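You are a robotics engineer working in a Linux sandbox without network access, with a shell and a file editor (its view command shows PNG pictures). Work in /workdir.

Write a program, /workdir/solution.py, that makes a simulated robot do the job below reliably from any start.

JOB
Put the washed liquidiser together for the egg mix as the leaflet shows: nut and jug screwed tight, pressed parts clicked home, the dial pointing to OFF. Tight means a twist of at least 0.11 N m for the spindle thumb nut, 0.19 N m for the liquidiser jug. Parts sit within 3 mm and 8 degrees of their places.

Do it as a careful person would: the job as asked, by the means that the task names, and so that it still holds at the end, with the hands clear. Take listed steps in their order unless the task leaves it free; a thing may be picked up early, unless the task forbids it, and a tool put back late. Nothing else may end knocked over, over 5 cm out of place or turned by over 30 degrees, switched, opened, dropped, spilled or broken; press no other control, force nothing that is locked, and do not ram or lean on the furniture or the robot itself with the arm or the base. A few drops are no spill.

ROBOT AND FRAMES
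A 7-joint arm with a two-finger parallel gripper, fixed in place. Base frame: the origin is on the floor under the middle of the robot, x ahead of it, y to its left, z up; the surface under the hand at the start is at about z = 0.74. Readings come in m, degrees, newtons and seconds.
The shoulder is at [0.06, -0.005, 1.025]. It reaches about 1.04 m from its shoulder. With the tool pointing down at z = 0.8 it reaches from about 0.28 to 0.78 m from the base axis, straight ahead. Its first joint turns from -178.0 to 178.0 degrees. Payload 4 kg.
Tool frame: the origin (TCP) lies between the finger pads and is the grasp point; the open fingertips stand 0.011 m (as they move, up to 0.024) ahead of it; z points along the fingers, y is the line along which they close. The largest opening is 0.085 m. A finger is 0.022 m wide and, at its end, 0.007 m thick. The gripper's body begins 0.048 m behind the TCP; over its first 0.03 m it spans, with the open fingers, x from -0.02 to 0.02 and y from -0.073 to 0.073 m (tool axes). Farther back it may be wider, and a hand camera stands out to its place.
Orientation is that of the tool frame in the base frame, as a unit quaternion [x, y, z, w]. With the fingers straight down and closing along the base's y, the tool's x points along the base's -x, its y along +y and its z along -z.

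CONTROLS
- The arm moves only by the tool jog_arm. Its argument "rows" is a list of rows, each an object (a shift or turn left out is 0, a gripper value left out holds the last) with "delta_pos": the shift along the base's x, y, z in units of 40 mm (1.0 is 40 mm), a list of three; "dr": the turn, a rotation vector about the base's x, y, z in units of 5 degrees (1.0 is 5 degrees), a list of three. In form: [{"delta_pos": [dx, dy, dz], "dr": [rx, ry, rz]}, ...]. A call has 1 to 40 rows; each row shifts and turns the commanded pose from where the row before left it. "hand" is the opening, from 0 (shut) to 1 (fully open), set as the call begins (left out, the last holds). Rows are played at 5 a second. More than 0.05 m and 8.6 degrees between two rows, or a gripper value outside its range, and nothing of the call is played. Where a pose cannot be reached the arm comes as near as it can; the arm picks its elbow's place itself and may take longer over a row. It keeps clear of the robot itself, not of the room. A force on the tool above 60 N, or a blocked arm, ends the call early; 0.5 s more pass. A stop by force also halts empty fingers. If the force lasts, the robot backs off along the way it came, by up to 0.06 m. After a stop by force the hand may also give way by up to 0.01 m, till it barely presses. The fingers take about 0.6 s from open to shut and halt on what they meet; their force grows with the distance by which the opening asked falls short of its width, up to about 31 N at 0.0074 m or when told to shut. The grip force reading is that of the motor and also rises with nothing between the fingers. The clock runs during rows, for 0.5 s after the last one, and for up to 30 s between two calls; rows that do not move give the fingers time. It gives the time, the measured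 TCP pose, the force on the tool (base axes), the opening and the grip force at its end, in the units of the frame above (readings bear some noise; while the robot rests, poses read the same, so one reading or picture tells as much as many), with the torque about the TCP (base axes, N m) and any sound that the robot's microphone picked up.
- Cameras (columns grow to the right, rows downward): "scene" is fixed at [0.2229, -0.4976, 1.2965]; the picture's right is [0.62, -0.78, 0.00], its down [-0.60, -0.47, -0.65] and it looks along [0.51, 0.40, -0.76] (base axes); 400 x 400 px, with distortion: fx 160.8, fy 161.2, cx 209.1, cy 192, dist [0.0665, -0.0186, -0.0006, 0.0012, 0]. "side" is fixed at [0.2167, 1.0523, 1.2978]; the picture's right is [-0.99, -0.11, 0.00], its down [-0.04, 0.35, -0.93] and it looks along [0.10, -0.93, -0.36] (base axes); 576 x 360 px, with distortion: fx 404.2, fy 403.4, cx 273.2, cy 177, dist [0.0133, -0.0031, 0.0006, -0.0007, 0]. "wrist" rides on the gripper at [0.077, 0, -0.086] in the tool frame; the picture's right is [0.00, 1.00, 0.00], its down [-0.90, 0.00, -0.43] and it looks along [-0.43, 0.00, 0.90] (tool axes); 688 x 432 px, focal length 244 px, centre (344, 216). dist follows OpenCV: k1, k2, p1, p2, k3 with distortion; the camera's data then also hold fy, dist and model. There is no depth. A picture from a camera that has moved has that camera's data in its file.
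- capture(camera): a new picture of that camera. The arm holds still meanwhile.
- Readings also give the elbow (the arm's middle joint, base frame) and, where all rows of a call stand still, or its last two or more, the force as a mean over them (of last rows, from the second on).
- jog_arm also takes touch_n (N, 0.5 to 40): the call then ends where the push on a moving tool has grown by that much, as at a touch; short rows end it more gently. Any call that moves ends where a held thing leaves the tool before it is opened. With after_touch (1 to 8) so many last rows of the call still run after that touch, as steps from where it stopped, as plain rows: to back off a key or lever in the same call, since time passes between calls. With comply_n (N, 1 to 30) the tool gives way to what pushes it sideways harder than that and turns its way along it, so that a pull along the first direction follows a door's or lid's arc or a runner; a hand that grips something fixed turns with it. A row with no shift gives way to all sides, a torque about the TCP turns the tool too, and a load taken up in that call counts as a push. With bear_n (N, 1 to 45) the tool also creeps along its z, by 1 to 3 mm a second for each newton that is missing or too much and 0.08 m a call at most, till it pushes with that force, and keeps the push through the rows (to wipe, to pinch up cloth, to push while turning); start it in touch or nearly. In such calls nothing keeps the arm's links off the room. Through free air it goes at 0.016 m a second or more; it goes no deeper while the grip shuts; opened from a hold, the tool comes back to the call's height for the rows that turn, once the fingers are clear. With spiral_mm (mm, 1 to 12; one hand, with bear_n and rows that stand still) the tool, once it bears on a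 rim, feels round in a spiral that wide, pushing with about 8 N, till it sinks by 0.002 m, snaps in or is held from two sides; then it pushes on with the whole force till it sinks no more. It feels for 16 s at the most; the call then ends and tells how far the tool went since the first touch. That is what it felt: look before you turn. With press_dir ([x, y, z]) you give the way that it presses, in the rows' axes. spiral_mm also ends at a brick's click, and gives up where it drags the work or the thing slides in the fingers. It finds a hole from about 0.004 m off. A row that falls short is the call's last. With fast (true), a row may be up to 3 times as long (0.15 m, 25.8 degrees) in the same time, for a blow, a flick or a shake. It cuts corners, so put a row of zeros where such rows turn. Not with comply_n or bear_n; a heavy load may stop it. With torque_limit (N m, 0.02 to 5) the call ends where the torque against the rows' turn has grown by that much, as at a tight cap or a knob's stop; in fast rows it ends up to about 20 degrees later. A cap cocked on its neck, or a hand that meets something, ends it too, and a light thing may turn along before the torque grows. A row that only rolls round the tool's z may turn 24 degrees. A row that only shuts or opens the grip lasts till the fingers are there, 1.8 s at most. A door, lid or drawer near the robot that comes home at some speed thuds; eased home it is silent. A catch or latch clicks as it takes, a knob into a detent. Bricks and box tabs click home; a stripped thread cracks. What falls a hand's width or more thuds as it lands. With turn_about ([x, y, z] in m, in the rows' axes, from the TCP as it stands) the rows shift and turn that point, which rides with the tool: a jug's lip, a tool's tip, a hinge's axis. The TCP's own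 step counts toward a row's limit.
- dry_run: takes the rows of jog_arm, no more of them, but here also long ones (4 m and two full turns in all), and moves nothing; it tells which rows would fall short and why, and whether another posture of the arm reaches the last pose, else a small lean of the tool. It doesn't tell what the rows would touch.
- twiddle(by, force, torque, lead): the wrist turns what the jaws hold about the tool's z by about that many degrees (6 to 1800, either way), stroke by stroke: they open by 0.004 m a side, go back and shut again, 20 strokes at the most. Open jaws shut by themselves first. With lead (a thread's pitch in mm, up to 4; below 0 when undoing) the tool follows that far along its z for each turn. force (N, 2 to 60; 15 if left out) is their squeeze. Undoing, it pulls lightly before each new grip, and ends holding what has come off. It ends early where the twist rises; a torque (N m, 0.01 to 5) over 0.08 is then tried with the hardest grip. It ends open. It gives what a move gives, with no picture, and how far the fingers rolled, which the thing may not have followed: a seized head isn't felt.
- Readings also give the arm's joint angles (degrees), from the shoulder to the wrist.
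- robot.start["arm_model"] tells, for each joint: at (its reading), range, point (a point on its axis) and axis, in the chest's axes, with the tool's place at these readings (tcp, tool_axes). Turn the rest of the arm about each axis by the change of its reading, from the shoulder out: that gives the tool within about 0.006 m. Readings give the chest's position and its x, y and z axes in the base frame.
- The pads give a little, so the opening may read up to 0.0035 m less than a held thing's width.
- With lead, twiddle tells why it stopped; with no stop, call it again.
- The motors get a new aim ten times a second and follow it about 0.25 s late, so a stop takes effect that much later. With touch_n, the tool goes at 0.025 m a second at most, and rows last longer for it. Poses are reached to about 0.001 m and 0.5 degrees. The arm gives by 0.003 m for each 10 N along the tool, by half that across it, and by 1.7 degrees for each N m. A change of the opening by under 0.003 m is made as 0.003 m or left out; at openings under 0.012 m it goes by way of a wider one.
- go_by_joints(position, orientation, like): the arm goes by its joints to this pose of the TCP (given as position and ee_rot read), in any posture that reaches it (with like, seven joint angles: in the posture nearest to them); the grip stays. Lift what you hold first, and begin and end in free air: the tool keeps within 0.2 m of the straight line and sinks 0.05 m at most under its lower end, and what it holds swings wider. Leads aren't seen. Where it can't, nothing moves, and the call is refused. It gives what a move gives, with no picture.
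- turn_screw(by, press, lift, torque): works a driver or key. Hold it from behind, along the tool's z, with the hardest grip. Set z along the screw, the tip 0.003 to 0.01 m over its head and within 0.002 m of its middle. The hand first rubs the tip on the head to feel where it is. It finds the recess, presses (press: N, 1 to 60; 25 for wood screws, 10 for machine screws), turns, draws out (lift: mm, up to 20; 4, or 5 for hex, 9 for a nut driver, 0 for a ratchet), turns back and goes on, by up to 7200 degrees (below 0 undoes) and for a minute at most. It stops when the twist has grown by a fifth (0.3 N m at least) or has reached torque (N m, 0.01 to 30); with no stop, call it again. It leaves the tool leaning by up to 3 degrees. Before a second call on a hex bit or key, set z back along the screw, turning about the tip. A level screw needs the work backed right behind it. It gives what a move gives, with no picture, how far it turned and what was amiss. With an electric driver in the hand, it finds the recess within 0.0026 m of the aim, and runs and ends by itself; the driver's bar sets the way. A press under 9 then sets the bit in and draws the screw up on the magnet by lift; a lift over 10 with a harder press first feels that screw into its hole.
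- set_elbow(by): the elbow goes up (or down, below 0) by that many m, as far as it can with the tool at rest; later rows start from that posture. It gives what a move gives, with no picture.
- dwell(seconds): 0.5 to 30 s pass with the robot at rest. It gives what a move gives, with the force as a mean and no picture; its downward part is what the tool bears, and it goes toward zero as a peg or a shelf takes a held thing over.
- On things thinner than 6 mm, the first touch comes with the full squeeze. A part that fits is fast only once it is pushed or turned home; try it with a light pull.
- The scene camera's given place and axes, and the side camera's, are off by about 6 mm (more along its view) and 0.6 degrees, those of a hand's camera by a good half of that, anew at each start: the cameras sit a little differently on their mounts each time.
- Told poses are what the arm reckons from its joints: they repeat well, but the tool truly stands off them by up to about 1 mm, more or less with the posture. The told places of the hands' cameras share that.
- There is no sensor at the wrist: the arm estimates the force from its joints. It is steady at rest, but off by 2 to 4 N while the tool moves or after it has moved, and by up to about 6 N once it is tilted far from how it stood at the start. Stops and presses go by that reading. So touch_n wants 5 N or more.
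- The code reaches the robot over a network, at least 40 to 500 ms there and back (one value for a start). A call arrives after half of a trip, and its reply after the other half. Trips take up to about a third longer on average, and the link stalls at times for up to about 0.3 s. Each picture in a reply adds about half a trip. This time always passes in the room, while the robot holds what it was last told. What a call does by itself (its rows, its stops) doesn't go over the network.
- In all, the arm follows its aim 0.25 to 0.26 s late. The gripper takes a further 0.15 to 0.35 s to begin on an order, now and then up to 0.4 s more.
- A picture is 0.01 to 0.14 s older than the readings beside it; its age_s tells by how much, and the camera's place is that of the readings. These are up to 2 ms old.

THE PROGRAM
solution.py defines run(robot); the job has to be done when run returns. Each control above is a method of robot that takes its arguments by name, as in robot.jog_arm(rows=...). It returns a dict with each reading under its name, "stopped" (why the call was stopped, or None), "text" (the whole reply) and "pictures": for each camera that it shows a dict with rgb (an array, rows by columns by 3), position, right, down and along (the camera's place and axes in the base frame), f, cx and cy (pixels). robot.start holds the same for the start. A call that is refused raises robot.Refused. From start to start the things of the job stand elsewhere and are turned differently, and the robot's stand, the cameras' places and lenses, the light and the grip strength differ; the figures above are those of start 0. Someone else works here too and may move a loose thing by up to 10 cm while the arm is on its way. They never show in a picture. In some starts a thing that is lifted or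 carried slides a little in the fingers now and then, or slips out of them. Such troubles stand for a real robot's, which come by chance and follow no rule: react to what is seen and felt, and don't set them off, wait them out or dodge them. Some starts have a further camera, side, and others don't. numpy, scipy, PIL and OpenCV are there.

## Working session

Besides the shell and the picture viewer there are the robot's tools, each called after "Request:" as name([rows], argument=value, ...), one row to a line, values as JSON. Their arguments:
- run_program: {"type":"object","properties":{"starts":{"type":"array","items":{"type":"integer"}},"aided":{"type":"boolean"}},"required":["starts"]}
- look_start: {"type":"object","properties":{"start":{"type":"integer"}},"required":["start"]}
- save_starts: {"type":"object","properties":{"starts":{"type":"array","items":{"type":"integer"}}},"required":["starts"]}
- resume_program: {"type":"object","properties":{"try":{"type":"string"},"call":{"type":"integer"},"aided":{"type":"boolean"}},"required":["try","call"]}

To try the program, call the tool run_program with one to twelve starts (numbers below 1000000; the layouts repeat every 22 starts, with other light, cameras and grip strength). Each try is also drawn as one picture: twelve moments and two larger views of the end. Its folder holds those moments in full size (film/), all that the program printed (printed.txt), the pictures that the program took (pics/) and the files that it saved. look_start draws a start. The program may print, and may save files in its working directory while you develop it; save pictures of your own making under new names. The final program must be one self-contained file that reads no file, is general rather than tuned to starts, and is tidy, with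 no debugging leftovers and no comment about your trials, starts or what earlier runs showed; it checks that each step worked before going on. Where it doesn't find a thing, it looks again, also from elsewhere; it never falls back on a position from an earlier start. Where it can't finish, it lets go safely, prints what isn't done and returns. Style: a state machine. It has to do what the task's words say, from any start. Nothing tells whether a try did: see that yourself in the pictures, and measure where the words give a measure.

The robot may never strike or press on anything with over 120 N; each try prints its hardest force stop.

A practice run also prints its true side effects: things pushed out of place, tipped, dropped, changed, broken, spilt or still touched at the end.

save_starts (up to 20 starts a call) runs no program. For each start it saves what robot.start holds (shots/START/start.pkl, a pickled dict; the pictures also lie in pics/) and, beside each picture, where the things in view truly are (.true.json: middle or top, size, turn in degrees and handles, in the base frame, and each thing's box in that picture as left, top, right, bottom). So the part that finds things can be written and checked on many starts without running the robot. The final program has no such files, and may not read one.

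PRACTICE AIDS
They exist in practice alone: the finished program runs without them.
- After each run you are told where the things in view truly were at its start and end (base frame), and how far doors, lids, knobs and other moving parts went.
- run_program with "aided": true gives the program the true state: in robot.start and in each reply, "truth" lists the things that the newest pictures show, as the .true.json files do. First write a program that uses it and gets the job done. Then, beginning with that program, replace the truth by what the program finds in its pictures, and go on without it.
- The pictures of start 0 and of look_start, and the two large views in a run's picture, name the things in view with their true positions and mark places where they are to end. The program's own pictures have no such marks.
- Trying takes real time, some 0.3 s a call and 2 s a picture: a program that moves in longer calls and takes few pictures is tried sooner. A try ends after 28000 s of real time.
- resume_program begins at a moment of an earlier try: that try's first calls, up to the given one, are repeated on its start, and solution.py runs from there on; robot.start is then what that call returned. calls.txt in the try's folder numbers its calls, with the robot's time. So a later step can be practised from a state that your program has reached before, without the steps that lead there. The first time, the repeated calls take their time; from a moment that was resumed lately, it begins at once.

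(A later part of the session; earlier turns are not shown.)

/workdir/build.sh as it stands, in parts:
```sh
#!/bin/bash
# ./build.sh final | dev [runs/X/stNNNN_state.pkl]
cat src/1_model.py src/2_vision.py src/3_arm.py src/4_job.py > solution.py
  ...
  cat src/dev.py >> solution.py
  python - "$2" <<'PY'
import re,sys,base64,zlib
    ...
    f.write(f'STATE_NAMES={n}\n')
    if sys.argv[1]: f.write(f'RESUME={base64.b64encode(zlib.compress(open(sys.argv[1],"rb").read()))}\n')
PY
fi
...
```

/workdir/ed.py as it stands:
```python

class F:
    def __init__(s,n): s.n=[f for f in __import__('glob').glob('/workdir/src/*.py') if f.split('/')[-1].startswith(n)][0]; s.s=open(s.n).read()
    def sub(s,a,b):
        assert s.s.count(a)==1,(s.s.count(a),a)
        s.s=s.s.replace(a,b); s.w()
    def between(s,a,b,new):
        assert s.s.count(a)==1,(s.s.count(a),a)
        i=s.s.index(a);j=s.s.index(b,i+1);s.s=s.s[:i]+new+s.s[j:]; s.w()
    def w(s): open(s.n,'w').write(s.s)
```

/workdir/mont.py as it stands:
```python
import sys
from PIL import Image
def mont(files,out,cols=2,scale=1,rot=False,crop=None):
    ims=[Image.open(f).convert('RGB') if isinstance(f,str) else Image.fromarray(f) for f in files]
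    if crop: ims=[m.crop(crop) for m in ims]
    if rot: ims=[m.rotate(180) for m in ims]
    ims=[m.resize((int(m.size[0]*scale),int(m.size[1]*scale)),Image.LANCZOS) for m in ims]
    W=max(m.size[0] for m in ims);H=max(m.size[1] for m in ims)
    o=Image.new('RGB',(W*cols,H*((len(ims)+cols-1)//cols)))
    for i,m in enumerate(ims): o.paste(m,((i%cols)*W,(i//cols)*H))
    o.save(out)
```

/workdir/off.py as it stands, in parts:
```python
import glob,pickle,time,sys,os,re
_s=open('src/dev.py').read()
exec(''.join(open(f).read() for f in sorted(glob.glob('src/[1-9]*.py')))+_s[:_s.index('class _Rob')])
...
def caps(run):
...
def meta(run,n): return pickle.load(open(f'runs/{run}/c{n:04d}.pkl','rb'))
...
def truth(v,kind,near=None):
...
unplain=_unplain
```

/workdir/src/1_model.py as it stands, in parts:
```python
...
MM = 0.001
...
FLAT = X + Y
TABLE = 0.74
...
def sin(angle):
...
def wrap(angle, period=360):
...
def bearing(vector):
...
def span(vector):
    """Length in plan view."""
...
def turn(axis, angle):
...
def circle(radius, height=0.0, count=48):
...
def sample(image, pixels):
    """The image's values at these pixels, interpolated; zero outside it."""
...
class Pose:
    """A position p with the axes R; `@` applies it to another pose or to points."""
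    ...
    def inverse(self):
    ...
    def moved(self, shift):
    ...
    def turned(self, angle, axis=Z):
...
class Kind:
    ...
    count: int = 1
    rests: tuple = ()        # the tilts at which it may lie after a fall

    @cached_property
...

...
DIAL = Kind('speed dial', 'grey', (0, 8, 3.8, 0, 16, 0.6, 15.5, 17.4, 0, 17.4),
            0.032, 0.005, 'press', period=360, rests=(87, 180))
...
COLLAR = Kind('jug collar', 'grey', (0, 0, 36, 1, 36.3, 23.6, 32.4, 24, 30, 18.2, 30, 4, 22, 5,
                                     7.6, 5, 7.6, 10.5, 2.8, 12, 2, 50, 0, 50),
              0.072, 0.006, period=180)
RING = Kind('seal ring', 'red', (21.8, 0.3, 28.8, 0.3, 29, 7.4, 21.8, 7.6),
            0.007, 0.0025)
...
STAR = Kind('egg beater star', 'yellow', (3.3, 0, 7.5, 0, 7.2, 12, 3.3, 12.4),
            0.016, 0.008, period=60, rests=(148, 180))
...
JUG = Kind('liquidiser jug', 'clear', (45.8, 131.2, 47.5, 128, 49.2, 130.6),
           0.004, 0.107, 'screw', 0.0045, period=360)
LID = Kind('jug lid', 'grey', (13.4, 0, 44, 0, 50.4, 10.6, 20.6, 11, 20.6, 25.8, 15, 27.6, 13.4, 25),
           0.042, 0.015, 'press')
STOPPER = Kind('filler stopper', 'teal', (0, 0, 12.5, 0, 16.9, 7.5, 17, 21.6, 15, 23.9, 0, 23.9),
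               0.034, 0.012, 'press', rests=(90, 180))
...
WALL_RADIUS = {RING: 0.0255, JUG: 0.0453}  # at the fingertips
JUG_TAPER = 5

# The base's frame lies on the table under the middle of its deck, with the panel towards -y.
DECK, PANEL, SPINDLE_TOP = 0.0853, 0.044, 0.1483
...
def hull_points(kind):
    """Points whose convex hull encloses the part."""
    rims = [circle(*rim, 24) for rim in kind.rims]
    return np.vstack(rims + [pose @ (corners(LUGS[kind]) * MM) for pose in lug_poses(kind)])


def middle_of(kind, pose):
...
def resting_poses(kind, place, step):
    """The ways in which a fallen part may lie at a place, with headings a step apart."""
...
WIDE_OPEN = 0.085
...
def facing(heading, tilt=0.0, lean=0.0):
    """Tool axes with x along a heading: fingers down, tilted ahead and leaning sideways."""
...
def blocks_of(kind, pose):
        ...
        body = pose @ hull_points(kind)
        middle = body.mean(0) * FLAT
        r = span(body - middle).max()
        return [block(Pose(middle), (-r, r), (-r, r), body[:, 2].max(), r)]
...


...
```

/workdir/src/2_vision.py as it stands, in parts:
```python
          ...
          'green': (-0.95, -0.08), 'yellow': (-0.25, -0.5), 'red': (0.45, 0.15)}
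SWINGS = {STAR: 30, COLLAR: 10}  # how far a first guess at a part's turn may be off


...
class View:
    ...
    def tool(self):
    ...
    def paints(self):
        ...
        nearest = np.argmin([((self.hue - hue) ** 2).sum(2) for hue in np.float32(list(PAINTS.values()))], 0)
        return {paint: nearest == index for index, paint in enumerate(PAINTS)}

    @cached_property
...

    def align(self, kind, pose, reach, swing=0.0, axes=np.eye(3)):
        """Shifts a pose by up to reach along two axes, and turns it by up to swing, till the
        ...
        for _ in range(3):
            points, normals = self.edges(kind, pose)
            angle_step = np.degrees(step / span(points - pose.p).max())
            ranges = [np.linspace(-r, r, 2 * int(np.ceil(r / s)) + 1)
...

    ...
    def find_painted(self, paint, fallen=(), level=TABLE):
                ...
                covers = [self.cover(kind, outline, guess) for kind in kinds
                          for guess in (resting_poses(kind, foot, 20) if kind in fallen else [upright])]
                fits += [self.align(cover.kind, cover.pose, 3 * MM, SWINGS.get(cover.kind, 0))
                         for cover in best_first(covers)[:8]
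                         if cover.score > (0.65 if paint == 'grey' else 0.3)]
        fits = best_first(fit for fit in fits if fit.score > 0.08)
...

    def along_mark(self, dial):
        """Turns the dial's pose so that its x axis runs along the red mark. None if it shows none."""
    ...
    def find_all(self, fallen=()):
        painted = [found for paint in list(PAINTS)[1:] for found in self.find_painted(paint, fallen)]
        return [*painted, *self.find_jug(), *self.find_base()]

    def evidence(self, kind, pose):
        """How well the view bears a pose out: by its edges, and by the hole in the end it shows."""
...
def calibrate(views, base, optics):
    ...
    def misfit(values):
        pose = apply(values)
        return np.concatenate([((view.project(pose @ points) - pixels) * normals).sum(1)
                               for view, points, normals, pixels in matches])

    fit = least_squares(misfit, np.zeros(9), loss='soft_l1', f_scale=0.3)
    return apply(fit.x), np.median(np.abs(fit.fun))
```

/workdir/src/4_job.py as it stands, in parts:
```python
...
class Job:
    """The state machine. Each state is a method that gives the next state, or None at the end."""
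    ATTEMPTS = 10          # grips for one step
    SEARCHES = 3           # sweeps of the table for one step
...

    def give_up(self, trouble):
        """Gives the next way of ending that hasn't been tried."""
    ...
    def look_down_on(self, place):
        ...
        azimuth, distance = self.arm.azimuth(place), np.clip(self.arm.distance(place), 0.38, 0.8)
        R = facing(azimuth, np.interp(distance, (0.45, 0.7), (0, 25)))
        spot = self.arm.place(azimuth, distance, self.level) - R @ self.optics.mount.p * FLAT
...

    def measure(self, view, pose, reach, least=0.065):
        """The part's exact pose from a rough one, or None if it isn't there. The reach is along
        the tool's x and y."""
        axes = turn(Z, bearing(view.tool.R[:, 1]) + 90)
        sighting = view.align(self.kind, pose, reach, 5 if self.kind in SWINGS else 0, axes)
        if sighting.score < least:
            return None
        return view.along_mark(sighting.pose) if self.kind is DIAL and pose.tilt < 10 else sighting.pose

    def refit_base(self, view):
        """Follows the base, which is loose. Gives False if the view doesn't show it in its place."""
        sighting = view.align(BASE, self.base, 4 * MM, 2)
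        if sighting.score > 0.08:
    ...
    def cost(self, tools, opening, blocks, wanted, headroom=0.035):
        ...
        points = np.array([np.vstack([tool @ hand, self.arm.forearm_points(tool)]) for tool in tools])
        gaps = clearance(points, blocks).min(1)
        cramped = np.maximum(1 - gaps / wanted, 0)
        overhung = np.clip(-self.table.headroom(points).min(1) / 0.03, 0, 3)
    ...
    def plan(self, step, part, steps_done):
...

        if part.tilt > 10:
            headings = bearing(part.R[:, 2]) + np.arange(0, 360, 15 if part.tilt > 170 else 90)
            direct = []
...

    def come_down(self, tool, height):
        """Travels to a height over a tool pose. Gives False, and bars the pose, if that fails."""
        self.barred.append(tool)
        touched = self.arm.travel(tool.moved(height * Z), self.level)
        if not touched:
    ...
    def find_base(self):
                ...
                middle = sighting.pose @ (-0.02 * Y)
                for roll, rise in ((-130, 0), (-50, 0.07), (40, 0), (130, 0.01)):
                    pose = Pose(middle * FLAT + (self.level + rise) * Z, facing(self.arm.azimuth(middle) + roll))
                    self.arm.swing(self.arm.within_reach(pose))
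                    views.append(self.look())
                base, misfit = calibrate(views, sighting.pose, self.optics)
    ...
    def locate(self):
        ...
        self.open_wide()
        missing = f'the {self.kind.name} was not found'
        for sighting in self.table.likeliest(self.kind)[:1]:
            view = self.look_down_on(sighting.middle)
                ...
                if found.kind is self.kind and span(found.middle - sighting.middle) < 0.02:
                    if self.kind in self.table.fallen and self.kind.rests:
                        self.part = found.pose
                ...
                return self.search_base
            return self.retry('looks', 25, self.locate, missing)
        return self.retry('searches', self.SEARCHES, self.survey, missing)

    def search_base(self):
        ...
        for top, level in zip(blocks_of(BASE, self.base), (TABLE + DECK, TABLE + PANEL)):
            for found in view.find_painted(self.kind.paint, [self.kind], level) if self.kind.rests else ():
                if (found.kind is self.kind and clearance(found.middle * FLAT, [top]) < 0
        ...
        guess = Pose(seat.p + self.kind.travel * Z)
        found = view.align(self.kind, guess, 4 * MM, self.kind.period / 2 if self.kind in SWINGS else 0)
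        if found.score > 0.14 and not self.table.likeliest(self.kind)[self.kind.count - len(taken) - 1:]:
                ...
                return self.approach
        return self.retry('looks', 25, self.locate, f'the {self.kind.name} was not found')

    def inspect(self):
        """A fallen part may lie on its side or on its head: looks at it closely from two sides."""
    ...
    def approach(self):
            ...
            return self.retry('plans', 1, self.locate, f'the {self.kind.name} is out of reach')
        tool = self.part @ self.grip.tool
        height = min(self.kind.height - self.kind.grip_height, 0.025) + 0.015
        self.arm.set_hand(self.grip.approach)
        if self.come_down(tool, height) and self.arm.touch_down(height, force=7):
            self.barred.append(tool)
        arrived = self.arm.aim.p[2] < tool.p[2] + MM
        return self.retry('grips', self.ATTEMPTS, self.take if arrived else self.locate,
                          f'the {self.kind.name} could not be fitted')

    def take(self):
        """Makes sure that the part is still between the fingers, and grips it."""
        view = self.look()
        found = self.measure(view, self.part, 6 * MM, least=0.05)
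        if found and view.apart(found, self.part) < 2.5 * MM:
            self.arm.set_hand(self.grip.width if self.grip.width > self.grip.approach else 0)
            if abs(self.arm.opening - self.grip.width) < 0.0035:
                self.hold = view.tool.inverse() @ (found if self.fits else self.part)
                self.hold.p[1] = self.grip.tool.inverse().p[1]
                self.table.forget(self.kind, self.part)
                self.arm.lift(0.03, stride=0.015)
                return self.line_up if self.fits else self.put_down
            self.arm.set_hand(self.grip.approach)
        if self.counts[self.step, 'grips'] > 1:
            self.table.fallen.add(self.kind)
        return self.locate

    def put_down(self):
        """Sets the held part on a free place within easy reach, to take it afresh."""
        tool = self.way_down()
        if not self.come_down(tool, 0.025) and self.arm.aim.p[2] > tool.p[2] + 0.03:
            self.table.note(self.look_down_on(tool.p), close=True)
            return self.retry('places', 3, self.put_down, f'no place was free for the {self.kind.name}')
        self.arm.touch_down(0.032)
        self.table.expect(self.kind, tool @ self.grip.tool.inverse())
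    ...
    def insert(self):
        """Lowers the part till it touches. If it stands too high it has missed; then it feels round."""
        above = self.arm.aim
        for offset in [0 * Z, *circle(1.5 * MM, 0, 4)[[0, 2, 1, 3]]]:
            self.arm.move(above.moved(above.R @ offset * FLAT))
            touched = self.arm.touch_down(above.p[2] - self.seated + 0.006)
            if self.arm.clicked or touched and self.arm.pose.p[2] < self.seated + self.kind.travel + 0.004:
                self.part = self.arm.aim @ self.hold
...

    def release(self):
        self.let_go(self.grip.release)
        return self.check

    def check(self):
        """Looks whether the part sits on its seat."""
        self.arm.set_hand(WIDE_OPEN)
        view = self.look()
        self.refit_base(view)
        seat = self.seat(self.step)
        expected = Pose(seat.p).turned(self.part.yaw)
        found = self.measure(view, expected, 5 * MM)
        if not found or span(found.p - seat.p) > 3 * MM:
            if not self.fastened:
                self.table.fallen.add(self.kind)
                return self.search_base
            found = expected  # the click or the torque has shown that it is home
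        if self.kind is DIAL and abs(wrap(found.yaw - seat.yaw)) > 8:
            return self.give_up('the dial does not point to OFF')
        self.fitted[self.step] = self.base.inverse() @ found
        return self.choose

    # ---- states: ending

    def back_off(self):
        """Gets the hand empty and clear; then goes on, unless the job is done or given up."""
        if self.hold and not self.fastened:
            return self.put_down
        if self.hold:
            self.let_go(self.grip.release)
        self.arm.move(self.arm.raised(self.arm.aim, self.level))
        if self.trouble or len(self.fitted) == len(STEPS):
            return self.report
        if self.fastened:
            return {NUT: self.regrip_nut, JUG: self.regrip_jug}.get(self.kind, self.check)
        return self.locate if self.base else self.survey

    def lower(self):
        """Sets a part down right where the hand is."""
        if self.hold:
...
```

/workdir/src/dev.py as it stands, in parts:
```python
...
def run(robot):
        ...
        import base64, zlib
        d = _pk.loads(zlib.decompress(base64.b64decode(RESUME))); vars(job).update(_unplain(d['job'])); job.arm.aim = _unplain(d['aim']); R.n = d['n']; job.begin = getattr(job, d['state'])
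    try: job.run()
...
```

View /workdir/v/a.png

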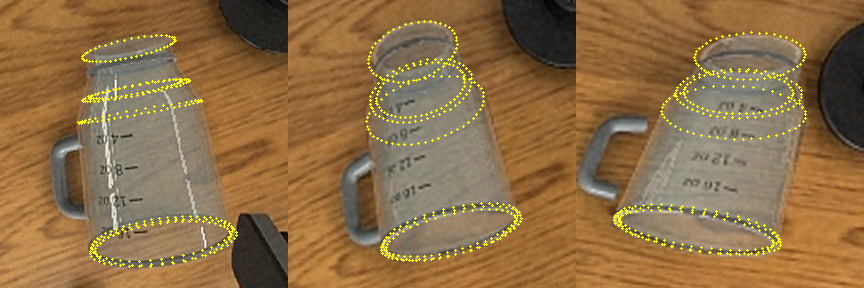

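```bash
cd /workdir && python - <<'E'
from ed import *
f=F('1')
f.sub('''    rests: tuple = ()        # the tilts at which it may lie after a fall
''','''    rests: tuple = ()        # the tilts at which it may lie after a fall
''')
f.sub('''           0.004, 0.107, 'screw', 0.0045, period=360)''','''           0.004, 0.107, 'screw', 0.0045, period=360, rests=(85,))''')
f.sub("(0, 0, 12.5, 0, 16.9, 7.5, 17, 21.6, 15, 23.9, 0, 23.9)","(0, 0, 11.4, 0, 13.3, 2, 13.3, 8, 17, 8, 17, 21.6, 15, 23.9, 0, 23.9)")
f.sub('''JUG_TAPER = 5
''','''JUG_TAPER = 5
JUG_BODY = (0.029, 0), (0.04, 0.045)  # radius and height; only the jug's rim shows clear edges
''')
f.sub('''    """Points whose convex hull encloses the part."""
    rims = [circle(*rim, 24) for rim in kind.rims]
''','''    """Points whose convex hull encloses the part, but for the jug's handle."""
    rims = [circle(*rim, 24) for rim in kind.rims]
    if kind is JUG:
        return np.vstack(rims + [circle(*rim, 24) for rim in JUG_BODY])
''')
f.sub('''        middle = body.mean(0) * FLAT
''','''        middle = middle_of(kind, pose) * FLAT
''')
f=F('2')
f.sub('''        return {paint: nearest == index for index, paint in enumerate(PAINTS)}
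''','''        return {'clear': self.greyness > 0.2} | {paint: nearest == index for index, paint in enumerate(PAINTS)}
''')
f.sub('''resting_poses(kind, foot, 20) if''','''resting_poses(kind, foot, 10) if''')
f.sub('''self.align(cover.kind, cover.pose, 3 * MM, SWINGS.get(cover.kind, 0))''','''self.align(cover.kind, cover.pose, *LEEWAY.get(cover.kind, (3 * MM, 0)))''')
f.sub("if cover.score > (0.65 if paint == 'grey' else 0.3)]","if cover.score > (0.65 if paint in ('grey', 'clear') else 0.3)]")
f.sub('''SWINGS = {STAR: 30, COLLAR: 10}  # how far a first guess at a part's turn may be off
''','''# How far a first guess at a part's place and turn may be off.
LEEWAY = {STAR: (3 * MM, 30), COLLAR: (3 * MM, 10), JUG: (12 * MM, 6)}
''')
f.sub('''        return [*painted, *self.find_jug(), *self.find_base()]
''','''        clear = self.find_painted('clear', fallen) if JUG in fallen else []
        jugs = [*self.find_jug()] or [found for found in clear if found.pose.tilt > 10]
        return [*painted, *jugs, *self.find_base()]

    def lies_flat(self, kind, pose):
        """Whether a pose fits the view better than those with one side of the part lifted."""
        askew = [pose.turned(tilt, axis).moved(kind.radius * sin(tilt) * Z)
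                 for tilt in (15, 30) for axis in circle(1, 0, 12)]
        flat, *others = (self.align(kind, guess, 5 * MM).score for guess in (pose, *askew))
        return flat > max(others)
''')
f.sub('''        return np.concatenate([((view.project(pose @ points) - pixels) * normals).sum(1)
                               for view, points, normals, pixels in matches])

    fit = least_squares(misfit, np.zeros(9), loss='soft_l1', f_scale=0.3)
    return apply(fit.x), np.median(np.abs(fit.fun))''','''        return np.concatenate([((view.project(pose @ points) - pixels) * normals).sum(1)
                               for view, points, normals, pixels in matches])

    fit = least_squares(misfit, np.zeros(9), loss='soft_l1', f_scale=0.3)
    return apply(fit.x), np.median(np.abs(fit.fun))''')
f=F('4')
f.sub("np.interp(distance, (0.45, 0.7), (0, 25))","np.interp(distance, (0.4, 0.7), (10, 25))")
f.between('''    def measure(self, view''','''    def refit_base''','''    def measure(self, view, pose, reach, least=0.065):
        """The part's exact pose from a rough one, or None if it isn't there. The reach is along
        the tool's x and y."""
        axes = turn(Z, bearing(view.tool.R[:, 1]) + 90)
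        sighting = view.align(self.kind, pose, reach, 5 if self.kind in (COLLAR, STAR) else 0, axes)
        if sighting.score < least:
            return None
        if self.kind is COLLAR and not self.hold:
            return view.align(COLLAR, sighting.pose, 0, 90).pose
        return view.along_mark(sighting.pose) if self.kind is DIAL and pose.tilt < 10 else sighting.pose

''')
f.sub('''        gaps = clearance(points, blocks).min(1)
        cramped''','''        gaps = np.where(points[..., 2].min(1) < TABLE - MM, 0, clearance(points, blocks).min(1))
        cramped''')
f.sub('''        if part.tilt > 10:
            headings''','''        if part.tilt > 10 and kind is JUG:  # by the upper side of its rim, away from the handle
            direct = []
            indirect = [(cost, grip) for cost, grip in upright(range(-40, 50, 10), True)
                        if (part @ grip.tool @ (0.02 * Z))[2] > TABLE + 1.35 * JUG.radius]
        elif part.tilt > 10:
            headings''')
f.sub('''                for roll, rise in ((-130, 0), (-50, 0.07), (40, 0), (130, 0.01)):
                    pose = Pose(middle * FLAT + (self.level + rise) * Z, facing(self.arm.azimuth(middle) + roll))
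                    self.arm.swing(self.arm.within_reach(pose))
''','''                azimuth, distance = self.arm.azimuth(middle), self.arm.distance(middle)
                for roll, nearer, rise in self.BASE_VIEWS:
                    spot = self.arm.place(azimuth, max(distance - nearer, 0.29), self.level + rise)
                    self.arm.swing(self.arm.within_reach(Pose(spot, facing(azimuth + roll))))
''')
f.sub('''    HOVER = ''','''    BASE_VIEWS = (-140, 0, 0), (-80, 0.13, 0.02), (0, 0, 0.07), (80, 0.13, 0.02), (140, 0, 0)
    HOVER = ''')
f.sub("if self.kind in self.table.fallen and self.kind.rests:","if self.kind in self.table.fallen and self.kind.rests and self.kind is not JUG:")
f.sub("self.kind.period / 2 if self.kind in SWINGS else 0)","self.kind.period / 2 if self.kind in (COLLAR, STAR) else 0)")
f.sub("level) if self.kind.rests else ():","level) if self.kind.radius < 0.025 else ():")
f.between('''        tool = self.part @ self.grip.tool
        height = min''','''    def put_down''','''        tool = self.part @ self.grip.tool
        depth = min(self.kind.height - self.kind.grip_height, 0.025) + 0.015
        self.arm.set_hand(self.grip.approach)
        arrived = self.come_down(tool, depth, self.part.R[:, 2] if self.kind is JUG else Z)
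        if arrived and self.arm.move(tool, stride=0.004, touch_n=7) and np.linalg.norm(self.arm.aim.p - tool.p) > MM:
            self.barred.append(tool)
            arrived = False
        return self.try_grip(self.take if arrived else self.locate)

    def take(self):
        """Centres the fingers on the part, if it is still there, and grips it."""
        view = self.look()
        found = self.measure(view, self.part, 6 * MM)
        if found and view.apart(found, self.part) > 2 * MM:
            self.arm.move(self.arm.aim.moved(found.p - self.part.p), stride=0.003)
            self.part = found
            return self.try_grip(self.take)
        if found:
            self.arm.set_hand(self.grip.width if self.grip.width > self.grip.approach else 0)
            if abs(self.arm.opening - self.grip.width) < 0.0035:
                self.hold = view.tool.inverse() @ (found if self.fits else self.part)
                self.hold.p[1] = self.grip.tool.inverse().p[1]
                self.table.forget(self.kind, self.part)
                self.arm.lift(0.03, stride=0.015)
                return self.line_up if self.fits else self.put_down
            self.arm.set_hand(self.grip.approach)
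        if self.part.tilt > 10:
            self.let_go(self.grip.approach)
        if self.counts[self.step, 'grips'] > 1:
            self.table.fallen.add(self.kind)
        return self.locate

''')
f.sub('''    def give_up(self''','''    def try_grip(self, state):
        return self.retry('grips', self.ATTEMPTS, state, f'the {self.kind.name} could not be fitted')

    def look_again(self):
        return self.retry('looks', 25, self.locate, f'the {self.kind.name} was not found')

    def give_up(self''')
f.s=f.s.replace("""return self.retry('looks', 25, self.locate, f'the {self.kind.name} was not found')

    def inspect""","""return self.look_again()

    def inspect""").replace("""return self.retry('looks', 25, self.locate, f'the {self.kind.name} was not found')

    def approach""","""return self.look_again()

    def approach""")
f.sub("""        missing = f'the {self.kind.name} was not found'
""","")
f.sub("self.retry('looks', 25, self.locate, missing)","self.look_again()")
f.sub("self.survey, missing)","self.survey, f'the {self.kind.name} was not found')")
f.sub("ATTEMPTS = 10  ","ATTEMPTS = 14  ")
f.sub('''    def come_down(self, tool, height):''','''    def come_down(self, tool, height, up=Z):''')
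f.sub("tool.moved(height * Z), self.level)","tool.moved(height * up), self.level)")
f.sub('''self.seated + self.kind.travel + 0.004:''','''self.seated + self.kind.travel + slack:''')
f.sub('''        above = self.arm.aim
''','''        above, slack = self.arm.aim, 0.002 if self.kind.fastening == 'rest' else 0.004
''')
f.between('''    def release(self):''','''    # ---- states: ending''','''    def release(self):
        if self.kind is RING:  # the fingers can draw well clear of it only above the spindle's boss
            self.arm.set_hand(self.grip.release)
            self.arm.lift(0.008, stride=0.002)
        self.let_go(self.grip.approach if self.kind is RING else self.grip.release)
        return self.check

    def check(self):
        """Looks whether the part sits on its seat."""
        self.arm.set_hand(WIDE_OPEN)
        view = self.look()
        self.refit_base(view)
        seat = self.seat(self.step)
        expected = Pose(seat.p).turned(self.part.yaw)
        found = self.measure(view, expected, 5 * MM)
        if found and self.kind is RING and not view.lies_flat(RING, expected):
            return self.retry('settlings', 4, self.settle_ring, 'the seal ring lies askew')
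        askew = found and self.kind in (DIAL, COLLAR) and abs(wrap(found.yaw - seat.yaw, self.kind.period)) > 8
        if askew and self.kind is DIAL:
            return self.give_up('the dial does not point to OFF')
        if askew or not found or span(found.p - seat.p) > 3 * MM:
            if not self.fastened:
                self.table.fallen.add(self.kind)
                return self.search_base
            found = expected  # the click or the torque has shown that it is home
        self.fitted[self.step] = self.base.inverse() @ found
        return self.choose

    def settle_ring(self):
        """Spreads the fingers in the ring, which centres it so that it drops into the collar."""
        seat = self.seat(self.step).p
        roll = 90 * (self.counts[self.step, 'settlings'] % 2) - 45
        self.arm.set_hand(self.grip.release)
        if self.come_down(Pose(seat) @ grip_on(RING, self.arm.azimuth(seat) + roll).tool, 0.05):
            self.arm.touch_down(0.05)
            self.arm.set_hand(self.grip.width)
        return self.release

''')
s=open('src/dev.py').read()
s=s.replace("d = _pk.loads(zlib.decompress(base64.b64decode(RESUME)));","d = min((_pk.loads(zlib.decompress(base64.b64decode(r))) for r in RESUME), key=lambda d: span(_unplain(d['aim']).p - job.arm.pose.p));")
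open('src/dev.py','w').write(s)
s=open('build.sh').read()
s=s.replace('python - "$2"','python - "${@:2}"').replace('''if sys.argv[1]: f.write(f'RESUME={base64.b64encode(zlib.compress(open(sys.argv[1],"rb").read()))}\\n')''','''f.write(f'RESUME={[base64.b64encode(zlib.compress(open(a,"rb").read())) for a in sys.argv[1:]]}\\n')''')
open('build.sh','w').write(s)
E
grep -n "SWINGS" src/*; python --version
cat > t.py <<'E'
from off import *
from multiprocessing import Pool
def one(run):
    o=[]
    for n in caps(run):
        d=meta(run,n)
        if d['state'] not in('check','locate','take'): continue
        J=unplain(d['job']);k=J['step'].kind
        if k is RING and d['state']=='check':
            v=view(run,n);pose=Pose(truth(v,COLLAR).p*FLAT+(TABLE+.1033)*Z)
            askew = [pose.turned(tilt, axis).moved(k.radius * sin(tilt) * Z) for tilt in (15, 30) for axis in circle(1, 0, 12)]
            flat, *others = (v.align(k, guess, 5 * MM).score for guess in (pose, *askew));o.append(f'ring {flat:.2f}/{max(others):.2f}')
        if k is COLLAR:
            v=view(run,n);t=truth(v,COLLAR)
            if t is None: continue
            p=v.align(k,t.turned(50),.004,5).pose;o.append(f"{d['state'][0]}{wrap(v.align(k,p,0,90).pose.yaw-t.yaw,180):.0f}")
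    return run,*o
for r in Pool(2).map(one,[r[5:] for r in sorted(glob.glob('runs/02[2578]*'))]): print(*r)
E
python t.py
```

```text
Python 3.13.15
022_start11
022_start15 l52 t50 l50 t50
022_start20 l50 t48
022_start9
025_start11 l49 t50 l50 t52 c49 ring 0.22/0.17
025_start21 l51 t51 c49 ring 0.22/0.21
025_start4 l47 t50 c48 ring 0.28/0.21
025_start9 l50 t50 l48 t52 c48 ring 0.23/0.16
027_start12 l49 t50 l52 t50 c48 ring 0.27/0.19
027_start13 l50 t50 l49 t51 c51 ring 0.22/0.18
027_start16 l52 t49 l50 t50 l49 t50 l51 t49 c49 ring 0.27/0.19
027_start17 l48 t52 l53 t47 c50 ring 0.33/0.22
028_start0 l53 t51 c47 ring 0.22/0.17
028_start1 l49 t52 c51 ring 0.27/0.20
028_start10 l50 t50 l48 t49 l52 t50 c49 ring 0.26/0.19
028_start18 l50 t50 c52 ring 0.25/0.19
028_start19 l50 t51 c49 ring 0.14/0.17
028_start2 l51 t53 c50 ring 0.23/0.18
028_start3 l48 t50 c50 ring 0.22/0.19
028_start33 l53 t48 l50 t51 c52 ring 0.22/0.19
```

```bash
cd /workdir && python - <<'E'
from ed import *
f=F('2')
f.between('''    def lies_flat(self''','''    def evidence''','''    def ring_sticks_out(self, seat):
        """Whether red shows beside the band that the ring covers when it lies flat on its seat."""
        beside = seat @ np.vstack([circle(radius, RING.height) for radius in (0.013, 0.033, 0.036)])
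        return sample(np.float32(self.paints['red']), self.project(beside)).mean() > 0.05

''')
f.sub('''    def along_mark(self''','''    def along_lugs(self, kind, pose, swing):
        """Turns a pose by up to swing, till the part's ears or blades lie on those of the picture."""
        return max((pose.turned(angle) for angle in np.arange(-swing, swing, 0.5)),
                   key=lambda turned: self.edge_contrast(kind, turned).sum())

    def along_mark(self''')
f.sub('''    def align(self, kind''','''    def edge_contrast(self, kind, pose):
        points, normals = self.edges(kind, pose)
        return self.contrast(kind, self.project(points), normals)

    def align(self, kind''')
f.sub('''        points, normals = self.edges(kind, pose)
        total = np.minimum(self.contrast(kind, self.project(points), normals) - 0.07, 0.1).sum()''','''        total = np.minimum(self.edge_contrast(kind, pose) - 0.07, 0.1).sum()''')
f=F('4')
f.sub("reach, 5 if self.kind in (COLLAR, STAR) else 0, axes)","reach, axes=axes)")
f.sub('''        if self.kind is COLLAR and not self.hold:
            return view.align(COLLAR, sighting.pose, 0, 90).pose
''','''        if self.kind in (COLLAR, STAR):
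            return view.along_lugs(self.kind, sighting.pose, 10 if self.hold else self.kind.period / 2)
''')
f.sub("if found and self.kind is RING and not view.lies_flat(RING, expected):","if self.kind is RING and view.ring_sticks_out(seat):")
f.sub("found = view.align(self.kind, guess, 4 * MM, self.kind.period / 2 if self.kind in (COLLAR, STAR) else 0)","found = view.align(self.kind, guess, 4 * MM, 30 if self.kind is STAR else 0)")
E
cat > t.py <<'E'
from off import *
from multiprocessing import Pool
def one(run):
    o=[];S=[]
    for n in caps(run):
        d=meta(run,n)
        if d['state'] not in('check','locate','take','line_up'): continue
        J=unplain(d['job']);k=J['step'].kind
        if k is RING and d['state']=='check':
            v=view(run,n);j=Job.__new__(Job);vars(j).update(J);seat=j.seat(j.step)
            o.append('ring '+' '.join(f"{sample(np.float32(v.paints['red']), v.project(seat@circle(r,RING.height))).mean():.2f}" for r in (.013,.0254,.033,.036)))
        if k in(COLLAR,STAR):
            v=view(run,n);t=truth(v,k)
            if t is None or [x for x in v.truth if x['name']==k.name][0]['tilt']>10: continue
            h=d['state']=='line_up'
            p=v.align(k,t.turned(3 if h else 20),.003).pose;(o if k is COLLAR else S).append(f"{d['state'][:2]}{wrap(v.along_lugs(k,p,10 if h else k.period/2).yaw-t.yaw,k.period):.0f}")
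    return run,*o,'star',*S
for r in Pool(2).map(one,[r[5:] for r in sorted(glob.glob('runs/02[578]*'))]): print(*r)
E
python t.py
```

```text
025_start11 lo0 ta0 lo0 ta1 li1 ch2 ring 0.00 0.94 0.17 0.01 star lo0 ta0 li-0 ch4
025_start21 lo-0 ta0 li-1 ch-1 ring 0.00 0.95 0.06 0.00 star lo0 ta0 li7 ch-5
025_start4 lo0 ta0 li-0 ch-1 ring 0.00 0.97 0.00 0.00 star lo0 ta0 li0 ch-4
025_start9 lo-1 ta-1 lo0 ta-1 li-1 ch-2 ring 0.00 0.94 0.08 0.00 star lo-1 ta-1 li-3 ch-1
027_start12 lo1 ta0 lo0 ta2 li-0 ch-0 ring 0.00 0.94 0.23 0.00 star lo0 ta0
027_start13 lo2 ta0 lo0 ta0 li-0 ch-2 ring 0.00 0.95 0.09 0.00 star lo0 ta0 lo-1 ta2 li-6 ch4
027_start16 lo-2 ta-2 lo-2 ta-2 lo-1 ta-1 lo-1 ta-2 li-2 ch-2 ring 0.00 0.94 0.15 0.00 star lo-2 ta-2 lo-1 ta-2 lo-1 ta-1 li8 ch1
027_start17 lo0 ta0 lo0 ta0 li0 ch0 ring 0.00 0.94 0.15 0.03 star lo0 ta1 lo0 lo0 ta0 li-7 ch-10
028_start0 lo0 ta0 li0 ch1 ring 0.00 0.94 0.11 0.00 star lo-0 ta0 li2 ch0
028_start1 lo0 ta0 li-0 ch-1 ring 0.00 0.94 0.11 0.00 star lo-0 ta0 li-7 ch-4
028_start10 lo-2 ta-1 lo0 ta-0 lo-1 ta0 li-1 ch1 ring 0.00 0.94 0.05 0.00 star lo0 ta1 lo-0 ta-1 li-7 ch-6
028_start18 lo-1 ta-1 li-0 ch-2 ring 0.00 0.95 0.08 0.00 star lo-4 ta-1 li0 ch3
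028_start19 lo-2 ta-1 li-0 ch-2 ring 0.25 0.63 0.41 0.33 star
028_start2 lo0 ta0 li0 ch0 ring 0.00 0.94 0.00 0.00 star lo0 ta0 lo0 ta0 li6 ch5
028_start3 lo-0 ta0 li-0 ch-1 ring 0.00 0.94 0.18 0.00 star lo0 ta0 lo-1 ta-2 li1 ch-2
028_start33 lo0 ta0 lo1 ta2 li2 ch-0 ring 0.00 0.94 0.11 0.00 star lo1 ta1 li8 ch6
```

```bash
cd /workdir && python - <<'E'
from ed import *
f=F('2')
f.sub("(0.013, 0.033, 0.036)])","(0.013, 0.036)])")
f.sub("self.project(beside)).mean() > 0.05","self.project(beside)).mean() > 0.08")
f=F('4')
f.sub("        if self.kind in (COLLAR, STAR):\n            return view.along_lugs","        if self.kind is COLLAR or self.kind is STAR and not self.hold:\n            return view.along_lugs")
E
cat >> off.py <<'E'
def job_of(v):
    j=Job.__new__(Job);vars(j).update(v.J)
    class R: start=pickle.load(open('shots/10/start.pkl','rb'))
    j.arm=Arm(R);return j
E
cat > t.py <<'E'
from off import *
for run,ns in (('028_start10',(547,550,552,571,573,575,592,594,596)),('027_start13',(870,872,891,893,895,912,914))):
  for n in ns:
    v=view(run,n);t0=time.time();print(n,[(s.pose.p,round(s.pose.tilt),round(bearing(s.pose.R[:,2])),round(float(s.score),2)) for s in v.find_all([JUG]) if s.kind is JUG],round(time.time()-t0,1))
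v=view('028_start10',547);j=job_of(v);j.table.sightings=[s for s in j.table.sightings if s.kind is not JUG]
for place in ((.28,-.556),(.3,-.35),(.65,-.25)):
  o=[]
  for p in resting_poses(JUG,np.r_[place,TABLE],45)[1:]:
    if p.tilt<10: continue
    t0=time.time();g,_=j.plan(j.step,p,j.fitted)
    o.append((round(wrap(bearing(p.R[:,2])-j.arm.azimuth(p.p))),g and (round(180-(p@g.tool).tilt),round(float(j.cost([p@g.tool],g.approach,j.table.blocks()+j.base_blocks(j.fitted),.012)[0]),1))))
  print(place,o,round(time.time()-t0,1))
E
python t.py
```

```text
547 [] 4.5
550 [(array([ 0.316, -0.608,  0.778]), 85, 124, 0.16)] 10.5
552 [(array([ 0.313, -0.61 ,  0.778]), 85, 123, 0.17)] 8.0
571 [(array([ 0.315, -0.611,  0.778]), 85, 124, 0.17)] 8.6
573 [(array([ 0.317, -0.61 ,  0.778]), 85, 124, 0.16)] 11.0
575 [(array([ 0.311, -0.61 ,  0.778]), 85, 122, 0.16)] 9.8
592 [(array([ 0.315, -0.61 ,  0.778]), 85, 123, 0.14)] 11.3
594 [(array([ 0.314, -0.61 ,  0.778]), 85, 123, 0.15)] 11.5
596 [] 3.7
870 [] 4.1
872 [] 3.3
891 [] 3.8
893 [] 3.5
895 [] 3.0
912 [] 3.4
914 [] 3.9
(0.28, -0.556) [(74, (49, 4.0)), (119, (49, 0.3)), (160, (49, 0.1)), (-159, (49, 0.1)), (-117, (49, 0.2)), (-73, (53, 0.0)), (-24, None), (26, None)] 2.9
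(0.3, -0.35) [(63, (49, 0.1)), (109, (49, 0.1)), (150, (49, 0.2)), (-171, (70, 0.1)), (-131, (49, 0.2)), (-88, (49, 0.1)), (-40, (49, 0.0)), (12, None)] 2.8
(0.65, -0.25) [(25, None), (74, (58, 0.0)), (118, (49, 0.3)), (160, (49, 0.1)), (-159, (49, 0.1)), (-117, (49, 0.3)), (-73, (58, 0.0)), (-24, None)] 2.8
```

```bash
cd /workdir && ./build.sh dev runs/028_start10/st0539_lost.pkl runs/028_start19/st0282_check.pkl
```

```text
(no output)
```

Request:
resume_program(try="028_start10", call=539, aided=true)

```text
start 10: the program ran to its end; ended at 1979 s after 209 calls; force stops 0; side effects: none; picture: runs/029_start10/film.png
truly, at the start (base frame, m): liquidiser base middle [0.5, -0.471, 0.798], turned -138.0 degrees; jug collar middle [0.762, -0.273, 0.765], turned 105.0 degrees; seal ring middle [0.756, -0.092, 0.744], turned -163.0 degrees; frothing disc middle [0.62, -0.316, 0.746], turned -144.0 degrees; egg beater star middle [0.835, -0.128, 0.746], turned 169.0 degrees; drive gear middle [0.365, -0.331, 0.746], turned -97.0 degrees; rubber buffer middle [0.354, -0.524, 0.746], turned -80.0 degrees; rubber buffer middle [0.556, -0.261, 0.746], turned -61.0 degrees; spindle thumb nut middle [0.414, -0.252, 0.748], turned 114.0 degrees; liquidiser jug middle [0.384, -0.648, 0.806], turned 50.0 degrees; jug lid middle [0.232, -0.704, 0.754], turned -122.0 degrees; filler stopper middle [0.261, -0.403, 0.752], turned -29.0 degrees; speed dial middle [0.552, -0.624, 0.749], turned 93.0 degrees; pulse button middle [0.216, -0.489, 0.747], turned -138.0 degrees
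truly, at the end (base frame, m): liquidiser base middle [0.5, -0.471, 0.798], turned -138.0 degrees; jug collar middle [0.521, -0.493, 0.863], turned 74.0 degrees; seal ring middle [0.521, -0.494, 0.847], turned 123.0 degrees; frothing disc middle [0.522, -0.493, 0.857], turned 160.0 degrees; egg beater star middle [0.522, -0.493, 0.87], turned 62.0 degrees; drive gear middle [0.521, -0.494, 0.831], turned -104.0 degrees; spindle thumb nut middle [0.521, -0.493, 0.885], turned 97.0 degrees; liquidiser jug middle [0.508, -0.505, 0.918], turned -139.0 degrees; jug lid middle [0.521, -0.493, 0.99], turned -54.0 degrees; filler stopper middle [0.521, -0.493, 1.007], turned 20.0 degrees; speed dial middle [0.468, -0.408, 0.793], turned -137.0 degrees
The liquidiser is put together.
```

Request:
resume_program(try="028_start19", call=282, aided=true)

```text
start 19: the program ran to its end; ended at 699 s after 55 calls; force stops 0; side effects: none; picture: runs/030_start19/film.png
truly, at the start (base frame, m): liquidiser base middle [0.575, -0.156, 0.798], turned -169.0 degrees; jug collar middle [0.482, 0.231, 0.765], turned -92.0 degrees; seal ring middle [0.415, 0.352, 0.744], turned -77.0 degrees; frothing disc middle [0.555, 0.007, 0.746], turned -77.0 degrees; egg beater star middle [0.712, 0.319, 0.746], turned -78.0 degrees; drive gear middle [0.594, 0.211, 0.746], turned -15.0 degrees; rubber buffer middle [0.682, 0.216, 0.746], turned -124.0 degrees; rubber buffer middle [0.441, -0.112, 0.746], turned -84.0 degrees; rubber buffer middle [0.647, 0.064, 0.746], turned 176.0 degrees; rubber buffer middle [0.465, -0.075, 0.746], turned -127.0 degrees; spindle thumb nut middle [0.704, 0.268, 0.748], turned 92.0 degrees; liquidiser jug middle [0.755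, -0.187, 0.806], turned 0.0 degrees; jug lid middle [0.649, -0.529, 0.754], turned -176.0 degrees; filler stopper middle [0.447, -0.37, 0.752], turned -163.0 degrees; speed dial middle [0.48, 0.091, 0.749], turned -89.0 degrees; pulse button middle [0.595, -0.35, 0.747], turned -92.0 degrees
truly, at the end (base frame, m): liquidiser base middle [0.575, -0.156, 0.798], turned -169.0 degrees; jug collar middle [0.582, -0.185, 0.863], turned -169.0 degrees; seal ring middle [0.593, -0.18, 0.864], turned -144.0 degrees; frothing disc middle [0.555, 0.007, 0.746], turned -77.0 degrees; egg beater star middle [0.712, 0.319, 0.746], turned -78.0 degrees; drive gear middle [0.581, -0.186, 0.831], turned -23.0 degrees; rubber buffer middle [0.608, -0.204, 0.832], turned -137.0 degrees; rubber buffer middle [0.563, -0.213, 0.832], turned -66.0 degrees; spindle thumb nut middle [0.704, 0.268, 0.748], turned 92.0 degrees; liquidiser jug middle [0.755, -0.187, 0.806], turned 0.0 degrees; jug lid middle [0.649, -0.529, 0.754], turned -176.0 degrees; filler stopper middle [0.447, -0.37, 0.752], turned -163.0 degrees; speed dial middle [0.58, -0.085, 0.793], turned -170.0 degrees; pulse button middle [0.531, -0.095, 0.792], turned -104.0 degrees
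Stopped: the seal ring lies askew. Not fitted: seal ring, frothing disc, egg beater star, spindle thumb nut, liquidiser jug, jug lid, filler stopper.
```

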